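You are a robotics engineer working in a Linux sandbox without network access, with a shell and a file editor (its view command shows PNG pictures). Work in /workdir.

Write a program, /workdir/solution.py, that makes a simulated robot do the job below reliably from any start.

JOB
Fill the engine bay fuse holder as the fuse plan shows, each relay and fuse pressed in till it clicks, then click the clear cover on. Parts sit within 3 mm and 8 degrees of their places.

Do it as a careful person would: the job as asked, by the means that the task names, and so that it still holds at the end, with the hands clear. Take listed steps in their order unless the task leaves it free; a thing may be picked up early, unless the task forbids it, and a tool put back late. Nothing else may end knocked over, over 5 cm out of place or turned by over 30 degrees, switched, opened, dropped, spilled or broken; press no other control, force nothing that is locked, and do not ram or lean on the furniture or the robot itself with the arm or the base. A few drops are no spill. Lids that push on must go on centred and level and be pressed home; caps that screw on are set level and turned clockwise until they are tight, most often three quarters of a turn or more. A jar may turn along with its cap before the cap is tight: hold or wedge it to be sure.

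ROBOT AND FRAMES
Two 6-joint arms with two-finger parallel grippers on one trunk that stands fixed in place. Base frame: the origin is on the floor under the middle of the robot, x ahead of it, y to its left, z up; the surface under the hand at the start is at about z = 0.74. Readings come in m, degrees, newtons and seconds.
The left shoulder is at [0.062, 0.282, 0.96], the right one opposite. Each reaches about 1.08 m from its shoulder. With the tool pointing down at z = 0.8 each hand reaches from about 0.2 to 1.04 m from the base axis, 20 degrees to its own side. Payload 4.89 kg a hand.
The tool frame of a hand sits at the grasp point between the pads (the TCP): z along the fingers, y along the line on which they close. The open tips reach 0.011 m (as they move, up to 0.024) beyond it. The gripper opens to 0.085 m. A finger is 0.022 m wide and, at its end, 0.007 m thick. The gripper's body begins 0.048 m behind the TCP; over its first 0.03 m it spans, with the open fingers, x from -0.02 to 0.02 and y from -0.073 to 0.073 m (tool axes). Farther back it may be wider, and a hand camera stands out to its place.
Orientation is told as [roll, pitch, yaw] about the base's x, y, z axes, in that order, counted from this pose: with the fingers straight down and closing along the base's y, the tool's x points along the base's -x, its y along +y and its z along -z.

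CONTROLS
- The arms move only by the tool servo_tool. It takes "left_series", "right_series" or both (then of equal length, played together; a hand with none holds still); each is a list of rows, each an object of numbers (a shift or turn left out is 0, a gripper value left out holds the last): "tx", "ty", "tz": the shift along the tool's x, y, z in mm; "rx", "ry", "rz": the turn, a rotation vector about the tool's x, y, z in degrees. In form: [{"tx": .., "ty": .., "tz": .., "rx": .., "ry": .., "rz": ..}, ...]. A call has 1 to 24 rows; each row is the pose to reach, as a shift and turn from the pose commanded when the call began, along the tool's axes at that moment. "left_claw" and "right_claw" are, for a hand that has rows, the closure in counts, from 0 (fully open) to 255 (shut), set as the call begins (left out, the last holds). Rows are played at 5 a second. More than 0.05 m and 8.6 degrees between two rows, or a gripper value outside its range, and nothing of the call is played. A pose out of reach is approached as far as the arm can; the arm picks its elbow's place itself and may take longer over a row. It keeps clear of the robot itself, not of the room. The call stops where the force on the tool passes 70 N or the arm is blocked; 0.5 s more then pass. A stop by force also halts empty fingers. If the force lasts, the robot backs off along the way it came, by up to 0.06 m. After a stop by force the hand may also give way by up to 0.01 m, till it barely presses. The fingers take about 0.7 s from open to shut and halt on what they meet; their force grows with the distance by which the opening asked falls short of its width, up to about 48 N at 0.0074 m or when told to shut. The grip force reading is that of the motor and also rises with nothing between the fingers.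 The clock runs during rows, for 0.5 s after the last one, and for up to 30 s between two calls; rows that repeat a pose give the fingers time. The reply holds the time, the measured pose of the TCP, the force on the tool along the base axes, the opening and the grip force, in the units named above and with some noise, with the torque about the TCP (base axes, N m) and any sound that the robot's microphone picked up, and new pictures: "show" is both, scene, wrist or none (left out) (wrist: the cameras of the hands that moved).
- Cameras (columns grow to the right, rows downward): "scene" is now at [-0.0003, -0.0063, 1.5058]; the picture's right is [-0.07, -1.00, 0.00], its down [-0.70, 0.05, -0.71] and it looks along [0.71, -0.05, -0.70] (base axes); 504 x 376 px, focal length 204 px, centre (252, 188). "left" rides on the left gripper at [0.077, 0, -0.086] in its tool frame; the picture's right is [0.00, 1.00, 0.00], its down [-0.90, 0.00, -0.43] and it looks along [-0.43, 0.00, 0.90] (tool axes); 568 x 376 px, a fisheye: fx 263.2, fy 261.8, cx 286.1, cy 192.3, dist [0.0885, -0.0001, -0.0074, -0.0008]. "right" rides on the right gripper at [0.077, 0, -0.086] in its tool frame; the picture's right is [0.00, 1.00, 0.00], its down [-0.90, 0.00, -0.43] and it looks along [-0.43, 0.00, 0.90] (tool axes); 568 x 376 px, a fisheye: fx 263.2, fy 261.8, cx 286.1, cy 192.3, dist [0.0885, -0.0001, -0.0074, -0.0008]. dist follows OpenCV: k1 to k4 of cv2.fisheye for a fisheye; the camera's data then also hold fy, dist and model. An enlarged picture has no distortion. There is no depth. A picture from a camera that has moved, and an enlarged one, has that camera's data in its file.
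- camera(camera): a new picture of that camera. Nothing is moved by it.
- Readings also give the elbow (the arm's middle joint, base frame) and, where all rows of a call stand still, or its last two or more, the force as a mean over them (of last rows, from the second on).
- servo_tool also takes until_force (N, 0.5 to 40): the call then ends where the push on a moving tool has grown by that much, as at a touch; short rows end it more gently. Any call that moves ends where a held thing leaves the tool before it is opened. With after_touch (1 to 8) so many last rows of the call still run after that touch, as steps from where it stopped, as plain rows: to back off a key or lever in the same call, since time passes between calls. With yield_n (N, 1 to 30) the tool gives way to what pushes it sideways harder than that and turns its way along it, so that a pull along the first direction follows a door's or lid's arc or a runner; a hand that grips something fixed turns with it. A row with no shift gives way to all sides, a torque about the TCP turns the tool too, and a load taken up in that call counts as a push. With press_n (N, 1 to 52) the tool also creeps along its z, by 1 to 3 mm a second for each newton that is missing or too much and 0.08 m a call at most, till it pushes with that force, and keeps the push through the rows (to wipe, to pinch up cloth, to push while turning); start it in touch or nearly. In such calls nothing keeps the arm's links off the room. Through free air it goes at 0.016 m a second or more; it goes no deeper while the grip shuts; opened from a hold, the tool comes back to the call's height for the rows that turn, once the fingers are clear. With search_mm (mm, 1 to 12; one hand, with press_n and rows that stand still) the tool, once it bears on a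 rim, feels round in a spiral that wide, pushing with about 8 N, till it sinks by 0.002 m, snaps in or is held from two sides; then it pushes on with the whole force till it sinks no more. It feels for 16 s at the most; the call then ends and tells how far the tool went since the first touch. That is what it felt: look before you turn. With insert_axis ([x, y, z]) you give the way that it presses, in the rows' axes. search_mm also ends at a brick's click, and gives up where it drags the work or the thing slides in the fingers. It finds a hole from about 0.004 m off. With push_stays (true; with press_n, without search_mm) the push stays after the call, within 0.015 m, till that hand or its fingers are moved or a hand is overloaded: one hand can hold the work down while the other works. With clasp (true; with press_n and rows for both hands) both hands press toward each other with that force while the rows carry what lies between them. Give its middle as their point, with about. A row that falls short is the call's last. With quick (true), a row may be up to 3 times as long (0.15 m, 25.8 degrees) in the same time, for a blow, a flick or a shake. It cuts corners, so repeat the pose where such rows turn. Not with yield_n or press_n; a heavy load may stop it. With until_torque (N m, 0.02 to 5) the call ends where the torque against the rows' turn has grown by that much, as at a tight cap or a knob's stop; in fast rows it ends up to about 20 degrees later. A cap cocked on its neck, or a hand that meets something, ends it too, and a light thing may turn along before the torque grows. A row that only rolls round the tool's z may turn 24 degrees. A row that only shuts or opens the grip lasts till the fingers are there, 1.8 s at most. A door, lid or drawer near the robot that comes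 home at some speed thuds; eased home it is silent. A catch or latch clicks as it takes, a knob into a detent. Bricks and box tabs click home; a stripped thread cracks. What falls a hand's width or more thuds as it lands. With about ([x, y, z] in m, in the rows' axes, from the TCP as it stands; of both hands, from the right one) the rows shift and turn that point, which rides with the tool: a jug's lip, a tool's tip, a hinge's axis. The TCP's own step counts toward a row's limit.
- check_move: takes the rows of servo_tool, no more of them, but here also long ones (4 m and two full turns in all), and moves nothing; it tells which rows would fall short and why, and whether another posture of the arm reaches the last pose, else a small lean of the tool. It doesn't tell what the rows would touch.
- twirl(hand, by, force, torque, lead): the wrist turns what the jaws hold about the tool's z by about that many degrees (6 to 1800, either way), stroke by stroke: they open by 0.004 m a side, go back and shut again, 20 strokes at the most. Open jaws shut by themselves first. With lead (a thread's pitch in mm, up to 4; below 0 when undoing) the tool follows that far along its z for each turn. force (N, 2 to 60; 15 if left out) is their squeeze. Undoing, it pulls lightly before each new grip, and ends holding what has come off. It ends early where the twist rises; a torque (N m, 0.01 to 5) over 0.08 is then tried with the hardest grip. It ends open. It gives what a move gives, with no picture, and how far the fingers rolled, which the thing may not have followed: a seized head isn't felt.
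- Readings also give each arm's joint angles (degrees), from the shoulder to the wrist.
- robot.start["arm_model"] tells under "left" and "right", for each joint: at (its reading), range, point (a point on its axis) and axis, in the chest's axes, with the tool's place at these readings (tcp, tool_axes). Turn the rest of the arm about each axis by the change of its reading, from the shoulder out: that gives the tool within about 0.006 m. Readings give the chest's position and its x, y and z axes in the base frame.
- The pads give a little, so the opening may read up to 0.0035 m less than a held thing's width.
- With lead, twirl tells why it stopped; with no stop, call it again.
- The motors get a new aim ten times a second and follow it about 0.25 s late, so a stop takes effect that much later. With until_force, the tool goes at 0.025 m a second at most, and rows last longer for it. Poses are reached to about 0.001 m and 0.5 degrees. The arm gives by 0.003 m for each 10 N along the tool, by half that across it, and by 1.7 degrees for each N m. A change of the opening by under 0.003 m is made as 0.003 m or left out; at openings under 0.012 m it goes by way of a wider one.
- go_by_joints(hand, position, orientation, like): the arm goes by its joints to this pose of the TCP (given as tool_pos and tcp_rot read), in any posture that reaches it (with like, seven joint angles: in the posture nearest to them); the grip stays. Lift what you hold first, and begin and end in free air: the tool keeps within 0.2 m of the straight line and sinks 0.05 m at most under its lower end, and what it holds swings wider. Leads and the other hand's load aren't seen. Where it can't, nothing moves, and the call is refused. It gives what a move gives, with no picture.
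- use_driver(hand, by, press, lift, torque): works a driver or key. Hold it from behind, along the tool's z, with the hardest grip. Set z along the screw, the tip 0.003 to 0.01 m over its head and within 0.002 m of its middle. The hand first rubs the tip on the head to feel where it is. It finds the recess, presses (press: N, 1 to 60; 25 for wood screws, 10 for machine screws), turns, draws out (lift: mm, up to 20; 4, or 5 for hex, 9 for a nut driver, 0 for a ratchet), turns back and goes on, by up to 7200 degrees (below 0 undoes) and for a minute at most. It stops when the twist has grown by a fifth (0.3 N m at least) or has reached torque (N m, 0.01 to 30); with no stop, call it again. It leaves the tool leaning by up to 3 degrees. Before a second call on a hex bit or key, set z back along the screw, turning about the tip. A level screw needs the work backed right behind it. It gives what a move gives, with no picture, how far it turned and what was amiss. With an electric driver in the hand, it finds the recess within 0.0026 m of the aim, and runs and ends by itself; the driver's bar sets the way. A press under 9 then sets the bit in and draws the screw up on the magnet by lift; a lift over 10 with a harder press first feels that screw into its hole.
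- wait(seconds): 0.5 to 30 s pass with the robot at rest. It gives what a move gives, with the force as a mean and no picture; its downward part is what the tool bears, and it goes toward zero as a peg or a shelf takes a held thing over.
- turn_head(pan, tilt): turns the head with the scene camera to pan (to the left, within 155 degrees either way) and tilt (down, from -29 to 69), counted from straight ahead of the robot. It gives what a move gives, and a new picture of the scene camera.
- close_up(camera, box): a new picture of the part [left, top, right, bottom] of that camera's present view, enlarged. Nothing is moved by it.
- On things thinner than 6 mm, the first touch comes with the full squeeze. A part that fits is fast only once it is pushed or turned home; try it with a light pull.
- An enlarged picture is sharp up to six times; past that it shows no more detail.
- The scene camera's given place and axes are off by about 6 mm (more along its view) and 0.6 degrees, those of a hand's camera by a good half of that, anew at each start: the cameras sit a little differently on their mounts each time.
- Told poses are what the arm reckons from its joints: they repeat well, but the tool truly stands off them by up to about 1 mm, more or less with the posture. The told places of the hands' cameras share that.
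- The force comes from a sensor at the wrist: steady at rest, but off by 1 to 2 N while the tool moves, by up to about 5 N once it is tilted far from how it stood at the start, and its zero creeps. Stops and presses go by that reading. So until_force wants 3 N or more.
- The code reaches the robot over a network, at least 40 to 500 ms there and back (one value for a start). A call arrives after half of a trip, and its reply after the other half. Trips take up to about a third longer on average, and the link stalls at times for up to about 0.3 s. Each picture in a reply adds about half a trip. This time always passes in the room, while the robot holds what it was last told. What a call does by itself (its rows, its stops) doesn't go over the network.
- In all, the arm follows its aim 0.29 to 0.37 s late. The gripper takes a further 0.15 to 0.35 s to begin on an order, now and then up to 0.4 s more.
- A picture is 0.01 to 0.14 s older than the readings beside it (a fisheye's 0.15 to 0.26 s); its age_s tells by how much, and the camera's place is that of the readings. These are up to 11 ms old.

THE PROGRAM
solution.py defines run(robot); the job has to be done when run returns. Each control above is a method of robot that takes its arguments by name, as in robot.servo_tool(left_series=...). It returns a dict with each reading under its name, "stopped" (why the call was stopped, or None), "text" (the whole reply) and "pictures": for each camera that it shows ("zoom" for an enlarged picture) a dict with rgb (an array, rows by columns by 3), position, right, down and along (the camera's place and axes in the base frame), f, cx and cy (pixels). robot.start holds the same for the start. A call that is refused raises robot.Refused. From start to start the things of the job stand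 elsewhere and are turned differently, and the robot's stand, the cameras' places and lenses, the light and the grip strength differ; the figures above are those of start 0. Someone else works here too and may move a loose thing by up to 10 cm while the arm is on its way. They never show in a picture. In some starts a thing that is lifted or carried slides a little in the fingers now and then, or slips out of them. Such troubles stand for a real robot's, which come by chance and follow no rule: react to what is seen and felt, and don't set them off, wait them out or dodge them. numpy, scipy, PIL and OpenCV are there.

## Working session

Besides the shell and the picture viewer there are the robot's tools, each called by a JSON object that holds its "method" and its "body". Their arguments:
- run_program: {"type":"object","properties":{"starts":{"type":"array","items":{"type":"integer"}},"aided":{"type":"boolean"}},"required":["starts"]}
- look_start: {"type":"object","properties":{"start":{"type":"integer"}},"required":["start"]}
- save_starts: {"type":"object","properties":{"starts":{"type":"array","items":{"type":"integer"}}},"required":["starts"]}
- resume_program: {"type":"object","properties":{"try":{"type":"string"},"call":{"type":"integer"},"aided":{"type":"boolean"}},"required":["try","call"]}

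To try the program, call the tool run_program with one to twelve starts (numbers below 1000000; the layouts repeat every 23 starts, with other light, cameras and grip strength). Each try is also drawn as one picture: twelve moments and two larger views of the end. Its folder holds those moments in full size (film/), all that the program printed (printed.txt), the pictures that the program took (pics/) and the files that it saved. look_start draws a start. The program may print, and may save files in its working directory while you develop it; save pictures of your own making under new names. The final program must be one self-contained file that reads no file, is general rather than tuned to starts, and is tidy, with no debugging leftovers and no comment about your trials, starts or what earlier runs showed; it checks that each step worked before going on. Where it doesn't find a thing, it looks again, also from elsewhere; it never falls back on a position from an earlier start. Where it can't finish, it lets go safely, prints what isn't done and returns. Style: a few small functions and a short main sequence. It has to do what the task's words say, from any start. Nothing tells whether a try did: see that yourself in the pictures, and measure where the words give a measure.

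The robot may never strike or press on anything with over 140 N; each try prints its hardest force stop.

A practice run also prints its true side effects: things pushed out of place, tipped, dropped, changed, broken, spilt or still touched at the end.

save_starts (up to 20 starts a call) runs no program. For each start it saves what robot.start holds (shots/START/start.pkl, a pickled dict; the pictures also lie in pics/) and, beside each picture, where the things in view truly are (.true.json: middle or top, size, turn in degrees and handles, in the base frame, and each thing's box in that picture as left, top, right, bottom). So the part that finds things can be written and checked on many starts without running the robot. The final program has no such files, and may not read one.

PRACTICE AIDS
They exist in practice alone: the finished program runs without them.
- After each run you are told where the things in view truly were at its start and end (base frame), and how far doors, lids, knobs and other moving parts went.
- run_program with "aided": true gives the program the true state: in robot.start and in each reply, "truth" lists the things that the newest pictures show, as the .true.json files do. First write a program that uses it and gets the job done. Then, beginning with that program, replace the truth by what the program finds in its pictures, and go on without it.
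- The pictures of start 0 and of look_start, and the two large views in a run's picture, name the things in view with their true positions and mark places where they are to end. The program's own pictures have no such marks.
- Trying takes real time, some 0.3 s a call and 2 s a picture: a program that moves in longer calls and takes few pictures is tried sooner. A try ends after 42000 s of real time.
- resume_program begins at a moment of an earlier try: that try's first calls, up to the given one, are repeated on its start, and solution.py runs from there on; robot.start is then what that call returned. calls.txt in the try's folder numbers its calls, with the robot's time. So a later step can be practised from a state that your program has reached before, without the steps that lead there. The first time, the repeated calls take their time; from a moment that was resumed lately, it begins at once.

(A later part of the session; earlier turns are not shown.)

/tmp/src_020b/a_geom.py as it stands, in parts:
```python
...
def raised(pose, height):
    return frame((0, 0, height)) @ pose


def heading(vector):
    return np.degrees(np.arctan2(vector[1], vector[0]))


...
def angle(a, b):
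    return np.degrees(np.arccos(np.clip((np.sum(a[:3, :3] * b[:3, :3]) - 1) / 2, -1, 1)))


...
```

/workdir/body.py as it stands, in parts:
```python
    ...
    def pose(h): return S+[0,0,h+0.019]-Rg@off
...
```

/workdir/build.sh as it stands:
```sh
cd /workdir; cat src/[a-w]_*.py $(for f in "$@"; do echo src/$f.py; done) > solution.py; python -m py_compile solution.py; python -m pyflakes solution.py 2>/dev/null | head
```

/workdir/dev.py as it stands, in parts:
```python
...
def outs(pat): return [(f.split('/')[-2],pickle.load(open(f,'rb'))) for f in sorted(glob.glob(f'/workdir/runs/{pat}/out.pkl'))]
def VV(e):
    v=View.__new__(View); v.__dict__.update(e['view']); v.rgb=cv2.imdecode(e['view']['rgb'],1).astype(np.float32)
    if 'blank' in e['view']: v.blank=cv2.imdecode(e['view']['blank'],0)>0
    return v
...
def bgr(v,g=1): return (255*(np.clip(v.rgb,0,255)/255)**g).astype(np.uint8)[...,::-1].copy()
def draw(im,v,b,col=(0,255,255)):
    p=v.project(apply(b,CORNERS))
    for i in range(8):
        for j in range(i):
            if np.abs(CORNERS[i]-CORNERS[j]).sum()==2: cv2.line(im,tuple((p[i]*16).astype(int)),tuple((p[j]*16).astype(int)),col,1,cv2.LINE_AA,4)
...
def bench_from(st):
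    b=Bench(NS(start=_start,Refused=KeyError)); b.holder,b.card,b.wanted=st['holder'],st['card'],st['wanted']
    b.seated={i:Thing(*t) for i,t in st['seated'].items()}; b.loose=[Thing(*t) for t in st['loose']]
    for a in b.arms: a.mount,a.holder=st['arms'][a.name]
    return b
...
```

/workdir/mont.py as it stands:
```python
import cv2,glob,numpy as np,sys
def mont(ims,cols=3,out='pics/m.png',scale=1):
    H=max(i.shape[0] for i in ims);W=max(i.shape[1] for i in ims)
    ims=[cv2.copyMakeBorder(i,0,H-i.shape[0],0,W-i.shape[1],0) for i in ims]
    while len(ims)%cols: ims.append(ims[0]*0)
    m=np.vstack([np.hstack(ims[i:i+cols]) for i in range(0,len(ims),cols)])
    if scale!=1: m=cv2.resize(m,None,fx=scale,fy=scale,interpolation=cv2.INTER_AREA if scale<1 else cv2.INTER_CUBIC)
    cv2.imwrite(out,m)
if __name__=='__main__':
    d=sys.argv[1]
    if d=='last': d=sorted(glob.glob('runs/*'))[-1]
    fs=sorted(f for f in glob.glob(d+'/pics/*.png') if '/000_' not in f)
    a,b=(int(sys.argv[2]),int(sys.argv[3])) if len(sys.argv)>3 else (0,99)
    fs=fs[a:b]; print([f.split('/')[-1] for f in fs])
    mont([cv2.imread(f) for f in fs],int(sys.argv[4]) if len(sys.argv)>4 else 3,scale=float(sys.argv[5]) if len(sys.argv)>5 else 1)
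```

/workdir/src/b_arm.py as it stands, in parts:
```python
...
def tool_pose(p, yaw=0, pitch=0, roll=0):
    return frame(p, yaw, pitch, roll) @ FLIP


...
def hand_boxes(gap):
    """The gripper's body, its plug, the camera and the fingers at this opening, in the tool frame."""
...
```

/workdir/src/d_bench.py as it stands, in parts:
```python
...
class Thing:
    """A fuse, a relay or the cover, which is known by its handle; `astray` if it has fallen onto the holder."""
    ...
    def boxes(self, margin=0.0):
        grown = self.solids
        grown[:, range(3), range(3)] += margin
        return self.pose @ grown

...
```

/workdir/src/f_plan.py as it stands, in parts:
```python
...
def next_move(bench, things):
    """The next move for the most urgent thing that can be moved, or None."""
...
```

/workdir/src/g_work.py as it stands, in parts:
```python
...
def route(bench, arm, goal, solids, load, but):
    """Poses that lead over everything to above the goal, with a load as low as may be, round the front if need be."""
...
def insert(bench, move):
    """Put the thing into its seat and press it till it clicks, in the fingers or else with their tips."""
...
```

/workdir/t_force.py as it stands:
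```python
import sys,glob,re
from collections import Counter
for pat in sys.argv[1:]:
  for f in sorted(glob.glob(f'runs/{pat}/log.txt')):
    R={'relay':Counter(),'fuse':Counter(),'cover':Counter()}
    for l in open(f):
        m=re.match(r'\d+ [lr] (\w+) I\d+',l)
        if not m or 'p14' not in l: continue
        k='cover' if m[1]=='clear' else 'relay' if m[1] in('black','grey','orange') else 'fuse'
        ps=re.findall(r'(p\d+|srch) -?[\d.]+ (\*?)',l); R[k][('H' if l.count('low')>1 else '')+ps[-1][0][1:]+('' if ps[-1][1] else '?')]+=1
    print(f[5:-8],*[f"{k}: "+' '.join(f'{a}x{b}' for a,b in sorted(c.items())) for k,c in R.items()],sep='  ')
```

{"method": "run_program", "body": {"starts": [46,47,48,49,50,51,52,53,54,55,56,57], "aided": true}}

```text
start 46: the program ran to its end; ended at 1738 s after 657 calls; force stops 0; side effects: none; picture: runs/021_start46/film.png
truly, at the start (base frame, m): black cube relay middle [0.743, -0.325, 0.752], turned -41.0 degrees; black cube relay middle [0.754, -0.16, 0.752], turned 2.0 degrees; grey cube relay middle [0.671, -0.433, 0.752], turned -88.0 degrees; orange cube relay middle [0.641, -0.027, 0.752], turned -174.0 degrees; grey cube relay middle [0.652, -0.152, 0.752], turned -108.0 degrees; orange cube relay middle [0.768, -0.226, 0.752], turned 41.0 degrees; red cartridge fuse middle [0.784, 0.343, 0.748], turned -170.0 degrees; green cartridge fuse middle [0.935, 0.14, 0.748], turned 133.0 degrees; blue cartridge fuse middle [0.791, 0.213, 0.748], turned 37.0 degrees; yellow cartridge fuse middle [0.738, 0.263, 0.748], turned -13.0 degrees; pink cartridge fuse middle [0.797, 0.073, 0.748], turned 152.0 degrees; blue cartridge fuse middle [0.715, -0.075, 0.748], turned 16.0 degrees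; green cartridge fuse middle [0.667, 0.197, 0.748], turned 37.0 degrees; pink cartridge fuse middle [0.67, 0.064, 0.748], turned 8.0 degrees; red cartridge fuse middle [0.68, 0.39, 0.748], turned -120.0 degrees; yellow cartridge fuse middle [0.99, 0.291, 0.748], turned 68.0 degrees
truly, at the end (base frame, m): black cube relay middle [0.912, -0.015, 0.792], turned -90.0 degrees; black cube relay middle [0.912, 0.021, 0.792], turned -90.0 degrees; grey cube relay middle [0.912, -0.052, 0.792], turned -90.0 degrees; orange cube relay middle [0.912, -0.088, 0.792], turned -90.0 degrees; grey cube relay middle [0.912, -0.125, 0.792], turned -90.0 degrees; orange cube relay middle [0.912, -0.162, 0.792], turned -90.0 degrees; red cartridge fuse middle [0.818, -0.052, 0.79], turned -90.0 degrees; green cartridge fuse middle [0.862, -0.015, 0.79], turned -90.0 degrees; blue cartridge fuse middle [0.862, -0.161, 0.79], turned -91.0 degrees; yellow cartridge fuse middle [0.818, -0.088, 0.79], turned -90.0 degrees; pink cartridge fuse middle [0.862, -0.125, 0.79], turned -91.0 degrees; blue cartridge fuse middle [0.862, -0.052, 0.79], turned -90.0 degrees; green cartridge fuse middle [0.818, 0.021, 0.79], turned -90.0 degrees; pink cartridge fuse middle [0.818, -0.015, 0.79], turned -90.0 degrees; red cartridge fuse middle [0.862, 0.021, 0.79], turned -90.0 degrees; yellow cartridge fuse middle [0.862, -0.088, 0.79], turned -90.0 degrees
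Looking again: the green fuse is not where it was.
The holder is filled and the cover is on.
59 lines 1 mishaps 0 slips

start 47: the program ran to its end; ended at 1806 s after 653 calls; force stops 0; side effects: none; picture: runs/021_start47/film.png
truly, at the start (base frame, m): black cube relay middle [0.738, -0.293, 0.752], turned 159.0 degrees; black cube relay middle [0.695, -0.121, 0.752], turned -46.0 degrees; grey cube relay middle [0.648, 0.004, 0.752], turned -130.0 degrees; orange cube relay middle [0.728, -0.201, 0.752], turned -72.0 degrees; grey cube relay middle [0.715, -0.052, 0.752], turned -29.0 degrees; orange cube relay middle [0.72, -0.414, 0.752], turned 4.0 degrees; red cartridge fuse middle [0.76, 0.141, 0.748], turned 128.0 degrees; green cartridge fuse middle [1.021, 0.127, 0.748], turned 95.0 degrees; blue cartridge fuse middle [0.801, 0.222, 0.748], turned -68.0 degrees; yellow cartridge fuse middle [0.86, 0.25, 0.748], turned -170.0 degrees; pink cartridge fuse middle [0.766, 0.419, 0.748], turned -73.0 degrees; blue cartridge fuse middle [0.795, 0.316, 0.748], turned -37.0 degrees; green cartridge fuse middle [0.709, 0.528, 0.748], turned -114.0 degrees; pink cartridge fuse middle [1.042, 0.23, 0.748], turned 65.0 degrees; red cartridge fuse middle [0.748, 0.058, 0.748], turned 158.0 degrees; yellow cartridge fuse middle [0.674, 0.405, 0.748], turned 151.0 degrees
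truly, at the end (base frame, m): black cube relay middle [0.912, 0.084, 0.792], turned -90.0 degrees; black cube relay middle [0.912, 0.121, 0.793], turned -90.0 degrees; grey cube relay middle [0.912, 0.048, 0.792], turned -90.0 degrees; orange cube relay middle [0.912, -0.061, 0.792], turned -90.0 degrees; grey cube relay middle [0.912, -0.025, 0.792], turned -90.0 degrees; orange cube relay middle [0.912, 0.012, 0.792], turned -90.0 degrees; red cartridge fuse middle [0.818, 0.048, 0.79], turned -90.0 degrees; green cartridge fuse middle [0.862, 0.085, 0.79], turned -91.0 degrees; blue cartridge fuse middle [0.862, -0.061, 0.79], turned -90.0 degrees; yellow cartridge fuse middle [0.818, 0.012, 0.79], turned -90.0 degrees; pink cartridge fuse middle [0.818, -0.025, 0.79], turned -90.0 degrees; blue cartridge fuse middle [0.862, 0.048, 0.79], turned -90.0 degrees; green cartridge fuse middle [0.818, 0.121, 0.79], turned -90.0 degrees; pink cartridge fuse middle [0.818, 0.085, 0.79], turned -90.0 degrees; red cartridge fuse middle [0.862, 0.121, 0.79], turned -90.0 degrees; yellow cartridge fuse middle [0.862, 0.012, 0.79], turned -90.0 degrees
The holder is filled and the cover is on.
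64 lines 0 mishaps 0 slips

start 48: the program ran to its end; ended at 1641 s after 646 calls; force stops 0; side effects: none; picture: runs/021_start48/film.png
truly, at the start (base frame, m): black cube relay middle [0.702, -0.3, 0.752], turned -135.0 degrees; black cube relay middle [0.7, -0.018, 0.752], turned 170.0 degrees; grey cube relay middle [0.669, -0.231, 0.752], turned 163.0 degrees; orange cube relay middle [0.718, -0.149, 0.752], turned 5.0 degrees; grey cube relay middle [0.643, -0.021, 0.752], turned -122.0 degrees; orange cube relay middle [0.61, -0.312, 0.752], turned 143.0 degrees; red cartridge fuse middle [0.812, 0.308, 0.748], turned -64.0 degrees; green cartridge fuse middle [0.809, 0.186, 0.748], turned 27.0 degrees; blue cartridge fuse middle [0.963, 0.334, 0.748], turned -179.0 degrees; yellow cartridge fuse middle [0.758, 0.052, 0.748], turned 143.0 degrees; pink cartridge fuse middle [0.687, 0.058, 0.748], turned -153.0 degrees; blue cartridge fuse middle [0.763, 0.1, 0.748], turned 80.0 degrees; green cartridge fuse middle [0.694, 0.187, 0.748], turned 112.0 degrees; pink cartridge fuse middle [0.864, 0.238, 0.748], turned 91.0 degrees; red cartridge fuse middle [0.699, 0.537, 0.748], turned 79.0 degrees; yellow cartridge fuse middle [0.657, 0.11, 0.748], turned -75.0 degrees
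truly, at the end (base frame, m): black cube relay middle [0.912, 0.085, 0.792], turned -90.0 degrees; black cube relay middle [0.912, 0.121, 0.792], turned -90.0 degrees; grey cube relay middle [0.912, -0.024, 0.792], turned -90.0 degrees; orange cube relay middle [0.912, -0.061, 0.792], turned -90.0 degrees; grey cube relay middle [0.912, 0.049, 0.792], turned -90.0 degrees; orange cube relay middle [0.912, 0.012, 0.792], turned -90.0 degrees; red cartridge fuse middle [0.862, 0.121, 0.79], turned -90.0 degrees; green cartridge fuse middle [0.818, 0.121, 0.79], turned -90.0 degrees; blue cartridge fuse middle [0.862, -0.061, 0.79], turned -90.0 degrees; yellow cartridge fuse middle [0.818, 0.012, 0.79], turned -90.0 degrees; pink cartridge fuse middle [0.818, 0.085, 0.79], turned -90.0 degrees; blue cartridge fuse middle [0.862, 0.048, 0.79], turned -90.0 degrees; green cartridge fuse middle [0.862, 0.085, 0.79], turned -90.0 degrees; pink cartridge fuse middle [0.862, -0.025, 0.79], turned -90.0 degrees; red cartridge fuse middle [0.818, 0.048, 0.79], turned -90.0 degrees; yellow cartridge fuse middle [0.862, 0.012, 0.79], turned -90.0 degrees
Looking again: something is in the way of the black relay.
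Looking again: the left arm was held up: stopped in row 13 (left hand): the held thing left the tool; the commanded pose is now the measured one.
Looking again: the yellow fuse is not where it was.
The holder is filled and the cover is on.
57 lines 3 mishaps 2 slips

start 49: the program ran to its end; ended at 1599 s after 605 calls; force stops 0; side effects: none; picture: runs/021_start49/film.png
truly, at the start (base frame, m): black cube relay middle [0.696, 0.078, 0.752], turned -61.0 degrees; black cube relay middle [0.676, -0.113, 0.752], turned -90.0 degrees; grey cube relay middle [0.634, 0.007, 0.752], turned -121.0 degrees; orange cube relay middle [0.727, -0.251, 0.752], turned -64.0 degrees; grey cube relay middle [0.845, -0.407, 0.752], turned -108.0 degrees; orange cube relay middle [0.765, -0.022, 0.752], turned -163.0 degrees; red cartridge fuse middle [0.708, 0.259, 0.748], turned 127.0 degrees; green cartridge fuse middle [1.027, 0.455, 0.748], turned 130.0 degrees; blue cartridge fuse middle [0.952, 0.554, 0.748], turned -174.0 degrees; yellow cartridge fuse middle [0.87, 0.445, 0.748], turned -81.0 degrees; pink cartridge fuse middle [0.679, 0.436, 0.748], turned -97.0 degrees; blue cartridge fuse middle [0.875, 0.345, 0.748], turned 113.0 degrees; green cartridge fuse middle [0.987, 0.179, 0.748], turned -161.0 degrees; pink cartridge fuse middle [0.662, 0.498, 0.748], turned -76.0 degrees; red cartridge fuse middle [0.74, 0.171, 0.748], turned -124.0 degrees; yellow cartridge fuse middle [0.644, 0.126, 0.748], turned 86.0 degrees
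truly, at the end (base frame, m): black cube relay middle [0.912, 0.171, 0.792], turned -90.0 degrees; black cube relay middle [0.912, 0.134, 0.792], turned -90.0 degrees; grey cube relay middle [0.912, 0.098, 0.792], turned -90.0 degrees; orange cube relay middle [0.912, -0.011, 0.792], turned -90.0 degrees; grey cube relay middle [0.912, 0.025, 0.792], turned -90.0 degrees; orange cube relay middle [0.912, 0.062, 0.792], turned -90.0 degrees; red cartridge fuse middle [0.862, 0.171, 0.79], turned -90.0 degrees; green cartridge fuse middle [0.818, -0.011, 0.79], turned -90.0 degrees; blue cartridge fuse middle [0.862, -0.011, 0.79], turned -90.0 degrees; yellow cartridge fuse middle [0.818, 0.062, 0.79], turned -90.0 degrees; pink cartridge fuse middle [0.818, 0.135, 0.79], turned -90.0 degrees; blue cartridge fuse middle [0.862, 0.098, 0.79], turned -90.0 degrees; green cartridge fuse middle [0.818, 0.171, 0.79], turned -90.0 degrees; pink cartridge fuse middle [0.818, 0.025, 0.79], turned -90.0 degrees; red cartridge fuse middle [0.818, 0.098, 0.79], turned -90.0 degrees; yellow cartridge fuse middle [0.862, 0.062, 0.79], turned -90.0 degrees
The holder is filled and the cover is on.
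58 lines 0 mishaps 0 slips

start 50: the program ran to its end; ended at 1774 s after 658 calls; force stops 0; side effects: none; picture: runs/021_start50/film.png
truly, at the start (base frame, m): black cube relay middle [0.695, -0.575, 0.752], turned 162.0 degrees; black cube relay middle [0.627, -0.354, 0.752], turned 142.0 degrees; grey cube relay middle [0.732, -0.324, 0.752], turned -15.0 degrees; orange cube relay middle [0.808, -0.25, 0.752], turned 111.0 degrees; grey cube relay middle [0.717, -0.165, 0.752], turned 179.0 degrees; orange cube relay middle [0.704, -0.409, 0.752], turned -129.0 degrees; red cartridge fuse middle [0.965, 0.1, 0.748], turned 49.0 degrees; green cartridge fuse middle [0.673, -0.05, 0.748], turned 66.0 degrees; blue cartridge fuse middle [0.768, 0.118, 0.748], turned 27.0 degrees; yellow cartridge fuse middle [0.913, 0.08, 0.748], turned 133.0 degrees; pink cartridge fuse middle [0.701, 0.027, 0.748], turned -59.0 degrees; blue cartridge fuse middle [0.764, 0.05, 0.748], turned -99.0 degrees; green cartridge fuse middle [0.736, -0.077, 0.748], turned -71.0 degrees; pink cartridge fuse middle [0.9, 0.151, 0.748], turned -69.0 degrees; red cartridge fuse middle [0.923, 0.301, 0.748], turned -162.0 degrees; yellow cartridge fuse middle [0.633, -0.002, 0.748], turned 89.0 degrees
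truly, at the end (base frame, m): black cube relay middle [0.912, 0.022, 0.792], turned -90.0 degrees; black cube relay middle [0.912, -0.015, 0.792], turned -90.0 degrees; grey cube relay middle [0.912, -0.052, 0.792], turned -90.0 degrees; orange cube relay middle [0.912, -0.088, 0.792], turned -90.0 degrees; grey cube relay middle [0.912, -0.125, 0.792], turned -90.0 degrees; orange cube relay middle [0.912, -0.161, 0.792], turned -90.0 degrees; red cartridge fuse middle [0.862, 0.021, 0.79], turned -90.0 degrees; green cartridge fuse middle [0.862, -0.015, 0.79], turned -90.0 degrees; blue cartridge fuse middle [0.862, -0.161, 0.79], turned -90.0 degrees; yellow cartridge fuse middle [0.818, -0.088, 0.79], turned -89.0 degrees; pink cartridge fuse middle [0.862, -0.125, 0.79], turned -90.0 degrees; blue cartridge fuse middle [0.862, -0.052, 0.79], turned -90.0 degrees; green cartridge fuse middle [0.818, -0.161, 0.79], turned -90.0 degrees; pink cartridge fuse middle [0.818, -0.015, 0.79], turned -90.0 degrees; red cartridge fuse middle [0.818, -0.052, 0.79], turned -90.0 degrees; yellow cartridge fuse middle [0.862, -0.088, 0.79], turned -90.0 degrees
Looking again: the yellow fuse is not where it was.
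The holder is filled and the cover is on.
61 lines 1 mishaps 0 slips

start 51: the program ran to its end; ended at 2132 s after 778 calls; force stops 0; side effects: none; picture: runs/021_start51/film.png
truly, at the start (base frame, m): black cube relay middle [0.676, -0.23, 0.752], turned -129.0 degrees; black cube relay middle [0.705, -0.403, 0.752], turned 96.0 degrees; grey cube relay middle [0.739, -0.198, 0.752], turned 4.0 degrees; orange cube relay middle [0.678, 0.091, 0.752], turned 128.0 degrees; grey cube relay middle [0.857, -0.38, 0.752], turned 11.0 degrees; orange cube relay middle [0.694, -0.034, 0.752], turned 103.0 degrees; red cartridge fuse middle [0.992, 0.242, 0.748], turned 128.0 degrees; green cartridge fuse middle [0.761, 0.402, 0.748], turned 27.0 degrees; blue cartridge fuse middle [0.706, 0.503, 0.748], turned 177.0 degrees; yellow cartridge fuse middle [0.692, 0.342, 0.748], turned 156.0 degrees; pink cartridge fuse middle [0.74, 0.162, 0.748], turned 17.0 degrees; blue cartridge fuse middle [0.741, 0.303, 0.748], turned -9.0 degrees; green cartridge fuse middle [0.695, 0.289, 0.748], turned -108.0 degrees; pink cartridge fuse middle [0.651, 0.014, 0.748], turned -87.0 degrees; red cartridge fuse middle [0.755, 0.007, 0.748], turned -126.0 degrees; yellow cartridge fuse middle [0.656, 0.241, 0.748], turned -31.0 degrees
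truly, at the end (base frame, m): black cube relay middle [0.912, 0.172, 0.792], turned -90.0 degrees; black cube relay middle [0.912, 0.135, 0.792], turned -90.0 degrees; grey cube relay middle [0.912, 0.026, 0.792], turned -90.0 degrees; orange cube relay middle [0.912, -0.011, 0.792], turned -90.0 degrees; grey cube relay middle [0.912, 0.099, 0.792], turned -90.0 degrees; orange cube relay middle [0.912, 0.062, 0.792], turned -90.0 degrees; red cartridge fuse middle [0.817, 0.099, 0.791], turned -90.0 degrees; green cartridge fuse middle [0.818, 0.171, 0.79], turned -90.0 degrees; blue cartridge fuse middle [0.862, -0.011, 0.79], turned -90.0 degrees; yellow cartridge fuse middle [0.862, 0.062, 0.79], turned -90.0 degrees; pink cartridge fuse middle [0.818, 0.025, 0.79], turned -90.0 degrees; blue cartridge fuse middle [0.862, 0.098, 0.79], turned -90.0 degrees; green cartridge fuse middle [0.862, 0.135, 0.79], turned -90.0 degrees; pink cartridge fuse middle [0.862, 0.025, 0.79], turned -90.0 degrees; red cartridge fuse middle [0.862, 0.171, 0.79], turned -90.0 degrees; yellow cartridge fuse middle [0.818, 0.062, 0.79], turned -90.0 degrees
Looking again: the left arm was held up: stopped in row 17 (left hand): the held thing left the tool; the commanded pose is now the measured one.
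Looking again: the fingers did not close on the orange relay.
Looking again: the right arm was held up: stopped in row 5 (right hand): the held thing left the tool; the commanded pose is now the measured one.
Looking again: the right arm was held up: stopped in row 6 (right hand): the held thing left the tool; the commanded pose is now the measured one.
Looking again: the left arm was held up: stopped in row 7 (left hand): the held thing left the tool; the commanded pose is now the measured one.
Looking again: the left arm was held up: stopped in row 20 (left hand): the held thing left the tool; the commanded pose is now the measured one.
The holder is filled and the cover is on.
73 lines 6 mishaps 10 slips

start 52: the program ran to its end; ended at 1953 s after 693 calls; force stops 0; side effects: none; picture: runs/021_start52/film.png
truly, at the start (base frame, m): black cube relay middle [0.929, -0.173, 0.752], turned -99.0 degrees; black cube relay middle [0.756, -0.15, 0.752], turned -156.0 degrees; grey cube relay middle [0.696, -0.048, 0.752], turned -179.0 degrees; orange cube relay middle [0.752, -0.03, 0.752], turned -178.0 degrees; grey cube relay middle [0.68, -0.227, 0.752], turned 36.0 degrees; orange cube relay middle [0.747, -0.454, 0.752], turned 108.0 degrees; red cartridge fuse middle [0.753, 0.352, 0.748], turned 105.0 degrees; green cartridge fuse middle [0.919, 0.196, 0.748], turned -148.0 degrees; blue cartridge fuse middle [0.717, 0.059, 0.748], turned -28.0 degrees; yellow cartridge fuse middle [0.744, 0.43, 0.748], turned -35.0 degrees; pink cartridge fuse middle [0.681, 0.287, 0.748], turned -165.0 degrees; blue cartridge fuse middle [0.805, 0.384, 0.748], turned 147.0 degrees; green cartridge fuse middle [0.663, 0.206, 0.748],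 turned -179.0 degrees; pink cartridge fuse middle [0.842, 0.546, 0.748], turned -21.0 degrees; red cartridge fuse middle [0.905, 0.418, 0.748], turned 42.0 degrees; yellow cartridge fuse middle [0.783, 0.187, 0.748], turned 129.0 degrees
truly, at the end (base frame, m): black cube relay middle [0.912, 0.084, 0.792], turned -90.0 degrees; black cube relay middle [0.912, 0.121, 0.792], turned -90.0 degrees; grey cube relay middle [0.912, 0.048, 0.792], turned -90.0 degrees; orange cube relay middle [0.912, -0.062, 0.792], turned -90.0 degrees; grey cube relay middle [0.912, -0.025, 0.792], turned -90.0 degrees; orange cube relay middle [0.912, 0.011, 0.792], turned -90.0 degrees; red cartridge fuse middle [0.862, 0.121, 0.79], turned -90.0 degrees; green cartridge fuse middle [0.862, 0.085, 0.791], turned -90.0 degrees; blue cartridge fuse middle [0.862, -0.061, 0.79], turned -90.0 degrees; yellow cartridge fuse middle [0.818, 0.012, 0.79], turned -90.0 degrees; pink cartridge fuse middle [0.818, 0.085, 0.79], turned -90.0 degrees; blue cartridge fuse middle [0.862, 0.048, 0.79], turned -90.0 degrees; green cartridge fuse middle [0.818, 0.121, 0.79], turned -90.0 degrees; pink cartridge fuse middle [0.818, -0.025, 0.79], turned -90.0 degrees; red cartridge fuse middle [0.818, 0.048, 0.79], turned -90.0 degrees; yellow cartridge fuse middle [0.862, 0.012, 0.79], turned -90.0 degrees
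Looking again: the left arm was held up: stopped in row 12 (left hand): the held thing left the tool; the commanded pose is now the measured one.
Looking again: something is in the way of the orange relay.
The holder is filled and the cover is on.
61 lines 2 mishaps 3 slips

start 53: the program ran to its end; ended at 1859 s after 728 calls; force stops 0; side effects: none; picture: runs/021_start53/film.png
truly, at the start (base frame, m): black cube relay middle [0.715, -0.204, 0.752], turned 69.0 degrees; black cube relay middle [0.66, -0.3, 0.752], turned -104.0 degrees; grey cube relay middle [0.851, -0.301, 0.752], turned 88.0 degrees; orange cube relay middle [0.976, -0.195, 0.752], turned 152.0 degrees; grey cube relay middle [0.679, -0.417, 0.752], turned -92.0 degrees; orange cube relay middle [0.738, -0.518, 0.752], turned -30.0 degrees; red cartridge fuse middle [0.633, 0.237, 0.748], turned 8.0 degrees; green cartridge fuse middle [0.76, 0.102, 0.748], turned -146.0 degrees; blue cartridge fuse middle [0.733, 0.37, 0.748], turned -113.0 degrees; yellow cartridge fuse middle [0.734, -0.093, 0.748], turned -64.0 degrees; pink cartridge fuse middle [0.639, 0.166, 0.748], turned 132.0 degrees; blue cartridge fuse middle [0.857, 0.37, 0.748], turned -102.0 degrees; green cartridge fuse middle [0.925, 0.174, 0.748], turned 61.0 degrees; pink cartridge fuse middle [1.029, 0.144, 0.748], turned 23.0 degrees; red cartridge fuse middle [0.833, 0.3, 0.748], turned 37.0 degrees; yellow cartridge fuse middle [0.717, 0.237, 0.748], turned -100.0 degrees
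truly, at the end (base frame, m): black cube relay middle [0.912, -0.016, 0.792], turned -90.0 degrees; black cube relay middle [0.912, 0.021, 0.792], turned -90.0 degrees; grey cube relay middle [0.912, -0.052, 0.792], turned -90.0 degrees; orange cube relay middle [0.912, -0.161, 0.792], turned -90.0 degrees; grey cube relay middle [0.912, -0.125, 0.792], turned -90.0 degrees; orange cube relay middle [0.912, -0.089, 0.792], turned -90.0 degrees; red cartridge fuse middle [0.862, 0.021, 0.79], turned -90.0 degrees; green cartridge fuse middle [0.818, -0.161, 0.79], turned -90.0 degrees; blue cartridge fuse middle [0.862, -0.052, 0.79], turned -90.0 degrees; yellow cartridge fuse middle [0.818, -0.088, 0.79], turned -90.0 degrees; pink cartridge fuse middle [0.862, -0.125, 0.79], turned -90.0 degrees; blue cartridge fuse middle [0.862, -0.161, 0.79], turned -90.0 degrees; green cartridge fuse middle [0.862, -0.015, 0.79], turned -90.0 degrees; pink cartridge fuse middle [0.818, -0.015, 0.79], turned -89.0 degrees; red cartridge fuse middle [0.818, -0.052, 0.79], turned -90.0 degrees; yellow cartridge fuse middle [0.862, -0.088, 0.791], turned -90.0 degrees
Looking again: the pink fuse is not where it was.
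The holder is filled and the cover is on.
68 lines 1 mishaps 0 slips

start 54: the program ran to its end; ended at 1747 s after 660 calls; force stops 0; side effects: none; picture: runs/021_start54/film.png
truly, at the start (base frame, m): black cube relay middle [0.77, -0.386, 0.752], turned 3.0 degrees; black cube relay middle [0.951, -0.175, 0.752], turned -98.0 degrees; grey cube relay middle [0.663, -0.245, 0.752], turned 24.0 degrees; orange cube relay middle [0.661, 0.089, 0.752], turned 158.0 degrees; grey cube relay middle [0.753, -0.501, 0.752], turned 98.0 degrees; orange cube relay middle [0.74, -0.121, 0.752], turned 148.0 degrees; red cartridge fuse middle [0.77, 0.017, 0.748], turned -174.0 degrees; green cartridge fuse middle [0.912, 0.439, 0.748], turned 106.0 degrees; blue cartridge fuse middle [0.679, 0.142, 0.748], turned -82.0 degrees; yellow cartridge fuse middle [0.729, -0.032, 0.748], turned 33.0 degrees; pink cartridge fuse middle [0.765, 0.336, 0.748], turned -86.0 degrees; blue cartridge fuse middle [0.825, 0.401, 0.748], turned 24.0 degrees; green cartridge fuse middle [0.672, 0.252, 0.748], turned 172.0 degrees; pink cartridge fuse middle [0.641, 0.426, 0.748], turned -78.0 degrees; red cartridge fuse middle [0.992, 0.204, 0.748], turned -75.0 degrees; yellow cartridge fuse middle [0.833, 0.184, 0.748], turned -35.0 degrees
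truly, at the end (base frame, m): black cube relay middle [0.912, 0.035, 0.792], turned -90.0 degrees; black cube relay middle [0.912, 0.071, 0.792], turned -90.0 degrees; grey cube relay middle [0.912, -0.075, 0.792], turned -90.0 degrees; orange cube relay middle [0.912, -0.111, 0.792], turned -90.0 degrees; grey cube relay middle [0.912, -0.002, 0.792], turned -90.0 degrees; orange cube relay middle [0.912, -0.038, 0.792], turned -90.0 degrees; red cartridge fuse middle [0.818, -0.002, 0.79], turned -90.0 degrees; green cartridge fuse middle [0.818, -0.111, 0.79], turned -90.0 degrees; blue cartridge fuse middle [0.862, -0.002, 0.79], turned -90.0 degrees; yellow cartridge fuse middle [0.862, -0.038, 0.79], turned -91.0 degrees; pink cartridge fuse middle [0.818, 0.035, 0.79], turned -90.0 degrees; blue cartridge fuse middle [0.862, -0.111, 0.79], turned -90.0 degrees; green cartridge fuse middle [0.862, 0.035, 0.79], turned -90.0 degrees; pink cartridge fuse middle [0.818, -0.075, 0.79], turned -90.0 degrees; red cartridge fuse middle [0.862, 0.071, 0.79], turned -90.0 degrees; yellow cartridge fuse middle [0.818, -0.038, 0.79], turned -90.0 degrees
Looking again: the fingers did not close on the yellow fuse.
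The holder is filled and the cover is on.
62 lines 1 mishaps 0 slips

start 55: the program ran to its end; ended at 2138 s after 818 calls; force stops 0; side effects: none; picture: runs/021_start55/film.png
truly, at the start (base frame, m): black cube relay middle [0.766, -0.293, 0.752], turned -20.0 degrees; black cube relay middle [0.745, -0.079, 0.752], turned 142.0 degrees; grey cube relay middle [0.714, -0.143, 0.752], turned -94.0 degrees; orange cube relay middle [0.8, -0.359, 0.752], turned -76.0 degrees; grey cube relay middle [0.644, -0.117, 0.752], turned 1.0 degrees; orange cube relay middle [0.678, -0.227, 0.752], turned 110.0 degrees; red cartridge fuse middle [0.728, 0.339, 0.748], turned -27.0 degrees; green cartridge fuse middle [0.826, 0.297, 0.748], turned 20.0 degrees; blue cartridge fuse middle [0.729, 0.042, 0.748], turned 123.0 degrees; yellow cartridge fuse middle [1.005, 0.144, 0.748], turned -119.0 degrees; pink cartridge fuse middle [0.898, 0.435, 0.748], turned 137.0 degrees; blue cartridge fuse middle [0.67, -0.057, 0.748], turned -14.0 degrees; green cartridge fuse middle [0.646, 0.209, 0.748], turned -80.0 degrees; pink cartridge fuse middle [0.934, 0.377, 0.748], turned -157.0 degrees; red cartridge fuse middle [0.815, 0.2, 0.748], turned 56.0 degrees; yellow cartridge fuse middle [0.774, 0.257, 0.748], turned 74.0 degrees
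truly, at the end (base frame, m): black cube relay middle [0.912, -0.015, 0.792], turned -90.0 degrees; black cube relay middle [0.912, 0.021, 0.792], turned -90.0 degrees; grey cube relay middle [0.912, -0.051, 0.792], turned -90.0 degrees; orange cube relay middle [0.912, -0.089, 0.792], turned -90.0 degrees; grey cube relay middle [0.912, -0.125, 0.792], turned -90.0 degrees; orange cube relay middle [0.912, -0.161, 0.792], turned -90.0 degrees; red cartridge fuse middle [0.862, 0.021, 0.79], turned -89.0 degrees; green cartridge fuse middle [0.818, -0.161, 0.79], turned -90.0 degrees; blue cartridge fuse middle [0.862, -0.052, 0.79], turned -90.0 degrees; yellow cartridge fuse middle [0.862, -0.088, 0.79], turned -90.0 degrees; pink cartridge fuse middle [0.818, -0.125, 0.79], turned -90.0 degrees; blue cartridge fuse middle [0.862, -0.161, 0.79], turned -90.0 degrees; green cartridge fuse middle [0.862, -0.015, 0.79], turned -90.0 degrees; pink cartridge fuse middle [0.862, -0.125, 0.79], turned -90.0 degrees; red cartridge fuse middle [0.818, -0.052, 0.79], turned -90.0 degrees; yellow cartridge fuse middle [0.818, -0.088, 0.79], turned -90.0 degrees
Looking again: the black relay is not where it was.
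Looking again: the right arm was held up: stopped in row 13 (right hand): the held thing left the tool; the commanded pose is now the measured one.
Looking again: the right arm was held up: stopped in row 24 (right hand): the held thing left the tool; the commanded pose is now the measured one.
Looking again: the clear cover does not enter its seat.
The holder is filled and the cover is on.
73 lines 4 mishaps 4 slips

start 56: the program ran to its end; ended at 1818 s after 695 calls; force stops 0; side effects: none; picture: runs/021_start56/film.png
truly, at the start (base frame, m): black cube relay middle [0.655, -0.38, 0.752], turned -62.0 degrees; black cube relay middle [0.811, -0.179, 0.752], turned 92.0 degrees; grey cube relay middle [0.652, -0.475, 0.752], turned 80.0 degrees; orange cube relay middle [0.733, -0.332, 0.752], turned -176.0 degrees; grey cube relay middle [0.658, -0.184, 0.752], turned 62.0 degrees; orange cube relay middle [0.725, -0.109, 0.752], turned -168.0 degrees; red cartridge fuse middle [0.748, 0.369, 0.748], turned -40.0 degrees; green cartridge fuse middle [0.996, 0.223, 0.748], turned -19.0 degrees; blue cartridge fuse middle [0.73, 0.206, 0.748], turned -106.0 degrees; yellow cartridge fuse middle [0.853, 0.205, 0.748], turned -122.0 degrees; pink cartridge fuse middle [0.844, 0.303, 0.748], turned -68.0 degrees; blue cartridge fuse middle [0.874, 0.485, 0.748], turned -83.0 degrees; green cartridge fuse middle [0.666, 0.032, 0.748], turned 39.0 degrees; pink cartridge fuse middle [0.936, 0.485, 0.748], turned 154.0 degrees; red cartridge fuse middle [0.749, -0.038, 0.748], turned 112.0 degrees; yellow cartridge fuse middle [0.735, 0.147, 0.748], turned -166.0 degrees
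truly, at the end (base frame, m): black cube relay middle [0.912, 0.035, 0.792], turned -90.0 degrees; black cube relay middle [0.912, 0.071, 0.792], turned -90.0 degrees; grey cube relay middle [0.912, -0.002, 0.792], turned -90.0 degrees; orange cube relay middle [0.912, -0.039, 0.792], turned -90.0 degrees; grey cube relay middle [0.912, -0.075, 0.792], turned -90.0 degrees; orange cube relay middle [0.912, -0.111, 0.792], turned -90.0 degrees; red cartridge fuse middle [0.862, 0.071, 0.79], turned -90.0 degrees; green cartridge fuse middle [0.862, 0.035, 0.79], turned -90.0 degrees; blue cartridge fuse middle [0.862, -0.111, 0.79], turned -90.0 degrees; yellow cartridge fuse middle [0.862, -0.038, 0.79], turned -90.0 degrees; pink cartridge fuse middle [0.862, -0.075, 0.79], turned -90.0 degrees; blue cartridge fuse middle [0.862, -0.002, 0.79], turned -90.0 degrees; green cartridge fuse middle [0.818, 0.071, 0.79], turned -90.0 degrees; pink cartridge fuse middle [0.818, -0.075, 0.79], turned -90.0 degrees; red cartridge fuse middle [0.818, -0.002, 0.79], turned -90.0 degrees; yellow cartridge fuse middle [0.818, -0.038, 0.791], turned -90.0 degrees
Looking again: the red fuse is not where it was.
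The holder is filled and the cover is on.
64 lines 1 mishaps 0 slips

start 57: the program ran to its end; ended at 1632 s after 640 calls; force stops 0; side effects: none; picture: runs/021_start57/film.png
truly, at the start (base frame, m): black cube relay middle [0.642, -0.037, 0.752], turned -32.0 degrees; black cube relay middle [0.729, 0.128, 0.752], turned -123.0 degrees; grey cube relay middle [0.757, 0.02, 0.752], turned -175.0 degrees; orange cube relay middle [0.715, -0.13, 0.752], turned 50.0 degrees; grey cube relay middle [0.808, -0.057, 0.752], turned 85.0 degrees; orange cube relay middle [0.725, -0.049, 0.752], turned -163.0 degrees; red cartridge fuse middle [0.791, 0.391, 0.748], turned -80.0 degrees; green cartridge fuse middle [0.795, 0.324, 0.748], turned -133.0 degrees; blue cartridge fuse middle [0.976, 0.32, 0.748], turned 63.0 degrees; yellow cartridge fuse middle [0.657, 0.29, 0.748], turned -15.0 degrees; pink cartridge fuse middle [0.9, 0.465, 0.748], turned 137.0 degrees; blue cartridge fuse middle [0.897, 0.313, 0.748], turned 59.0 degrees; green cartridge fuse middle [0.963, 0.447, 0.748], turned 3.0 degrees; red cartridge fuse middle [0.685, 0.371, 0.748], turned -163.0 degrees; yellow cartridge fuse middle [0.674, 0.468, 0.748], turned 123.0 degrees; pink cartridge fuse middle [0.73, 0.23, 0.748], turned -39.0 degrees
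truly, at the end (base frame, m): black cube relay middle [0.912, 0.184, 0.792], turned -90.0 degrees; black cube relay middle [0.912, 0.221, 0.792], turned -90.0 degrees; grey cube relay middle [0.912, 0.148, 0.792], turned -90.0 degrees; orange cube relay middle [0.912, 0.038, 0.792], turned -90.0 degrees; grey cube relay middle [0.912, 0.075, 0.792], turned -90.0 degrees; orange cube relay middle [0.912, 0.112, 0.792], turned -90.0 degrees; red cartridge fuse middle [0.818, 0.148, 0.791], turned -90.0 degrees; green cartridge fuse middle [0.862, 0.185, 0.79], turned -89.0 degrees; blue cartridge fuse middle [0.862, 0.039, 0.79], turned -90.0 degrees; yellow cartridge fuse middle [0.862, 0.112, 0.79], turned -90.0 degrees; pink cartridge fuse middle [0.818, 0.075, 0.79], turned -90.0 degrees; blue cartridge fuse middle [0.862, 0.148, 0.79], turned -89.0 degrees; green cartridge fuse middle [0.818, 0.039, 0.79], turned -89.0 degrees; pink cartridge fuse middle [0.862, 0.075, 0.79], turned -90.0 degrees; red cartridge fuse middle [0.862, 0.221, 0.79], turned -89.0 degrees; yellow cartridge fuse middle [0.818, 0.112, 0.79], turned -90.0 degrees
The holder is filled and the cover is on.
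62 lines 0 mishaps 0 slips
```

```bash
cd /workdir; grep -h " clear " runs/021_start*/log.txt | sed -E 's/ +/ /g; s/\| off [0-9. ]+//g' | cut -c1-170; python t_force.py '021*' | cut -c1-110; grep -hE "srch| R |left the tool|in the way" runs/021_start*/log.txt | grep -v TEXT | sed -E 's/ +/ /g; s/\| off [0-9. ]+//g; s/stopped in row//; s/the held thing left the.*\|/slip |/' | cut -c1-150
```

```text
641 r clear I18 15 | s 1.26 | seen 1.3 0 | low 1.5 g -0.1 | p14 1.4 | p24 1.4 | p34 1.2 | p44 0.3 *
638 r clear I18 15 | s 1.28 | seen 0.5 0 | low 1.5 g 0.1 | p14 1.0 | p24 0.9 | p34 0.0 *
630 r clear I18 15 | s 1.28 | seen 0.7 0 | low 1.5 g 0.1 | p14 1.2 | p24 1.0 | p34 0.0 *
590 r clear I18 22 | s 1.29 | seen 1.0 0 | low 1.7 g 0.0 | p14 1.4 | p24 0.7 * 
642 r clear I18 0 | s 1.26 | seen 0.5 0 | low 1.5 g 0.0 | p14 1.3 | p24 1.3 | p34 1.1 | p44 0.1 *
762 r clear I18 22 | s 1.29 | seen 0.8 1 | low 0.3 g 0.1 | p14 0.2 | p24 -0.6 * 
676 r clear I18 22 | s 1.29 | seen 0.6 0 | low 2.0 g 0.0 | p14 1.5 | p24 1.3 | p34 1.0 | p44 0.0 *
714 r clear I18 0 | s 1.25 | seen 0.7 0 | low 1.5 g -0.1 | p14 1.2 | p24 0.1 * 
647 r clear I18 15 | s 1.27 | seen 1.0 0 | low 1.9 g 0.1 | p14 1.6 | p24 0.9 * 
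720 r clear I18 8 | s 1.27 | seen 0.6 0 | low 9.1 g -0.1 | p14 8.8 | srch 8.6 | low 8.6 g -0.1 | MISHAP
stray clear [-20. -14. 92.] [-0.11 0.16 0.98] 10 | 771 survey 1 of 1
771 r clear R 11 | low 11.4 g -0.1
802 r clear I18 0 | s 1.25 | seen 1.2 0 | low 1.2 g -0.1 | p14 1.4 | p24 1.3 | p34 1.2 | p44 0.3 *
681 r clear I18 8 | s 1.25 | seen 0.7 0 | low 1.3 g 0.0 | p14 1.2 | p24 0.1 * 
623 r clear I18 40 | s 1.22 | seen 0.7 0 | low 2.2 g 0.0 | p14 1.6 | p24 1.7 | p34 1.3 | p44 0.5 *
021_start46  relay: 34x2 44x4  fuse: 24x10 H24x2  cover: 44x1
021_start47  relay: 34x4 44x2  fuse: 14x3 24x6 34x1 H24x2  cover: 34x1
021_start48  relay: 34x4 44x2  fuse: 14x2 24x7 34x1 H24x1 H34x1  cover: 34x1
021_start49  relay: 24x1 34x3 44x2  fuse: 14x4 24x6 H24x2  cover: 24x1
021_start50  relay: 34x5 44x1  fuse: 14x1 24x8 34x1 H24x2  cover: 44x1
021_start51  relay: 24x1 34x3 44x2  fuse: 24x9 34x1 H24x2  cover: 24x1
021_start52  relay: 34x4 44x2  fuse: 14x4 24x5 34x1 H14x1 H24x1  cover: 44x1
021_start53  relay: 34x4 44x2  fuse: 14x1 24x9 H14x1 H24x1  cover: 24x1
021_start54  relay: 34x4 44x2  fuse: 14x4 24x4 34x2 H24x1 H34x1  cover: 24x1
021_start55  relay: 34x3 44x3  fuse: 14x1 24x8 34x1 H24x2  cover: 44x1 Hrch?x1
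021_start56  relay: 24x1 34x2 44x2 52x1  fuse: 14x4 24x6 H14x1 H24x1  cover: 24x1
021_start57  relay: 24x1 34x2 44x3  fuse: 14x2 24x8 H24x2  cover: 44x1
337 l blue T 30 | s 1.14 | seen 1.0 1 | STOP 343  13 (left hand): slip | MISHAP
102 l orange I3 15 | s 1.29 | seen 1.1 0 | STOP 107  17 (left hand): slip | MISHAP
227 r grey T 37 | s 1.09 1.09 | seen 0.8 2 | STOP 233  5 (right hand): slip | MISHAP
305 r grey T 37 | short 306 [-1. -3. 3.] 0.2 23 at [0.449 0.547 1.023] | s 1.10 1.10 | seen 1.3 0 | ERR 2.0 0 | STOP 312  6 (right hand): slip | MISHA
458 l red I14 0 | s 1.26 | seen 0.7 4 | low 9.8 g 0.0 | p14 8.2 | STOP 470  6 (left hand): it sank and bears again, or is | srch 5.7 | p24 4.4 *
574 l green T 53 | s 1.27 | seen 1.1 5 | STOP 582  7 (left hand): slip | MISHAP
610 l blue T 45 | s 1.24 | seen 2.3 3 | STOP 617  20 (left hand): slip | MISHAP
115 l black I0 22 | s 1.32 1.32 | seen 2.3 0 | STOP 125  12 (left hand): slip | MISHAP
161 l black R 15 | low -1.0 g -1.7
301 r orange T 37 | s 1.23 | seen 0.4 1 | low 22.3 g 0.0 | STOP 315  24 (right hand): slip | MISHAP
294 l pink I13 0 | s 1.16 | seen 2.2 1 | low 10.0 g 0.1 | p14 9.6 | STOP 306  6 (left hand): it sank and bears again, or is | srch 4.1 | p24 0.5 *
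506 r yellow T 45 | s 1.10 | seen 0.2 1 | STOP 514  13 (right hand): slip | MISHAP
630 r pink I16 0 | s 1.23 | seen 1.1 1 | STOP 636  24 (right hand): slip | MISHAP
720 r clear I18 8 | s 1.27 | seen 0.6 0 | low 9.1 g -0.1 | p14 8.8 | srch 8.6 | low 8.6 g -0.1 | MISHAP
771 r clear R 11 | low 11.4 g -0.1
```

```bash
cd /workdir && grep -nE "^ *(72[0-9]|73[0-4])\b" runs/021_start55/calls.txt | cut -c1-260; ls runs/021_start55 runs/021_start55/film
```

```text
720:720 1892.6 s close_up
721:721 1897.5 s servo_tool
722:722 1898.9 s servo_tool
723:723 1899.0 s close_up
724:724 1902.0 s servo_tool
725:725 1903.8 s servo_tool
726:726 1908.6 s servo_tool
727:727 1910.0 s servo_tool
728:728 1911.5 s servo_tool
729:729 1913.5 s servo_tool
730:730 1930.4 s servo_tool
731:731 1931.9 s servo_tool
732:732 1933.9 s servo_tool
733:733 1939.2 s servo_tool
734:734 1940.6 s servo_tool
runs/021_start55:
calls.txt
film
film.png
log.txt
out.pkl
pics
printed.txt
solution.py

runs/021_start55/film:
00_0s.png
01_58s.png
02_112s.png
03_196s.png
04_319s.png
05_498s.png
06_777s.png
07_964s.png
08_1195s.png
09_1472s.png
10_1813s.png
11_2138s.png
```

```bash
cd /workdir && cat > src/y_diag.py <<'E'
def run(robot):
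    s=robot.start
    print({k:s[k] for k in s if k.startswith('right_')}, s.get('text','')[-400:])
    robot.camera(camera='right'); robot.close_up(camera='right',box=[130,0,440,300]); robot.close_up(camera='scene',box=[215,150,315,225])
E
sh build.sh y_diag
```

```text
(no output)
```

{"method": "resume_program", "body": {"try": "021_start55", "call": 730, "aided": true}}

```text
start 55: the program ran to its end; ended at 1931 s after 3 calls; force stops 0; side effects: fb cover is still touched; picture: runs/022_start55/film.png
truly, at the start (base frame, m): black cube relay middle [0.766, -0.293, 0.752], turned -20.0 degrees; black cube relay middle [0.745, -0.079, 0.752], turned 142.0 degrees; grey cube relay middle [0.714, -0.143, 0.752], turned -94.0 degrees; orange cube relay middle [0.8, -0.359, 0.752], turned -76.0 degrees; grey cube relay middle [0.644, -0.117, 0.752], turned 1.0 degrees; orange cube relay middle [0.678, -0.227, 0.752], turned 110.0 degrees; red cartridge fuse middle [0.728, 0.339, 0.748], turned -27.0 degrees; green cartridge fuse middle [0.826, 0.297, 0.748], turned 20.0 degrees; blue cartridge fuse middle [0.729, 0.042, 0.748], turned 123.0 degrees; yellow cartridge fuse middle [1.005, 0.144, 0.748], turned -119.0 degrees; pink cartridge fuse middle [0.898, 0.435, 0.748], turned 137.0 degrees; blue cartridge fuse middle [0.67, -0.057, 0.748], turned -14.0 degrees; green cartridge fuse middle [0.646, 0.209, 0.748], turned -80.0 degrees; pink cartridge fuse middle [0.934, 0.377, 0.748], turned -157.0 degrees; red cartridge fuse middle [0.815, 0.2, 0.748], turned 56.0 degrees; yellow cartridge fuse middle [0.774, 0.257, 0.748], turned 74.0 degrees
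truly, at the end (base frame, m): black cube relay middle [0.912, -0.015, 0.792], turned -90.0 degrees; black cube relay middle [0.912, 0.021, 0.792], turned -90.0 degrees; grey cube relay middle [0.912, -0.051, 0.792], turned -90.0 degrees; orange cube relay middle [0.912, -0.089, 0.792], turned -90.0 degrees; grey cube relay middle [0.912, -0.125, 0.792], turned -90.0 degrees; orange cube relay middle [0.912, -0.161, 0.792], turned -90.0 degrees; red cartridge fuse middle [0.862, 0.021, 0.79], turned -89.0 degrees; green cartridge fuse middle [0.818, -0.161, 0.79], turned -90.0 degrees; blue cartridge fuse middle [0.862, -0.052, 0.79], turned -90.0 degrees; yellow cartridge fuse middle [0.862, -0.088, 0.79], turned -90.0 degrees; pink cartridge fuse middle [0.818, -0.125, 0.79], turned -90.0 degrees; blue cartridge fuse middle [0.862, -0.161, 0.79], turned -90.0 degrees; green cartridge fuse middle [0.862, -0.015, 0.79], turned -90.0 degrees; pink cartridge fuse middle [0.862, -0.125, 0.79], turned -90.0 degrees; red cartridge fuse middle [0.818, -0.052, 0.79], turned -90.0 degrees; yellow cartridge fuse middle [0.818, -0.088, 0.79], turned -90.0 degrees
{'right_tool_pos': [0.8636, -0.0672, 0.8547], 'right_tcp_rot': [1.2, -8.2, -89.4], 'right_force': [7.7, 1.0, 5.8], 'right_mean force': [2.59, 1.3, 6.25], 'right_moment': [0.21, -0.11, -0.56], 'right_finger_gap': 0.0139, 'right_finger_force': 48.8, 'right_joint angles': [17.2, 65.5, 0.0, 30.3, 94.7, 98.2, 106.6], 'right_elbow': [0.4269, -0.2989, 1.136]} 0.0139
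right_finger_force: 48.8
right_joint angles: [17.2, 65.5, 0.0, 30.3, 94.7, 98.2, 106.6]
right_elbow: [0.4269, -0.2989, 1.136]
right joints allow a turn about the tool's z of: [70.0, -280.0]
the right tool went since the first touch: [-0.0007, -0.0008, -0.0002]
chest position: [0.0001, 0.0001, 0.9598]
chest axes: [[1.0, 0.0, 0.0], [0.0, 1.0, 0.0], [0.0, 0.0, 1.0]]
head pan, tilt: [0.1, 36.1]
```

```bash
cd /workdir && ls runs/022_start55/pics/*.png | tail -4; cat > /tmp/t1.py <<'E'
import sys; sys.path.insert(0,'/workdir')
from dev import *
import dev
ims=[cv2.imread(f) for f in sorted(glob.glob('/workdir/runs/022_start55/pics/*zoom*.png'))[-2:]]
(name,L),=outs('021_start55')
e=[e for e in L if e['tag']=='inspect' and e['n']==723][0]; v=VV(e); im=bgr(v,0.8); t=Thing(*e['found'][0][:2])
for b in t.boxes(): draw(im,v,b)
mont([cv2.resize(i,(420,420)) for i in ims+[im]],3)
b=bench_from(e['state']); b.loose=[t]; arm=b.arms[1]
for a in b.arms: a.pose=a.aim=a.home
print(t.pose[:3,3],heading(t.pose[:,0]),b.card[:3,3],heading(b.card[:,0]))
m=next_move(b,[t]); arm.pose=tool_pose([0.8636, -0.0672, 0.8547],-89.4,-8.2,1.2); arm.gap=0.0139
print((m.goal@m.grip)[:3,3],angle(m.goal@m.grip,arm.pose))
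try: route(b,arm,raised(t.pose@m.grip,0.025),np.array([*hand_boxes(0.0139),*m.load]),m.load,t); print('route ok')
except Blocked as x: print(x)
E
python /tmp/t1.py
```

```text
runs/022_start55/pics/797_right.png
runs/022_start55/pics/798_zoom.png
runs/022_start55/pics/799_zoom.png
[ 0.98680884 -0.43690649  0.799     ] 168.704237612198 [ 1.09606099 -0.01930873  0.74      ] 2.6882356118648607
[ 0.86377691 -0.06673643  0.8467859 ] 1.5788574303764027
the right arm has no free way
```

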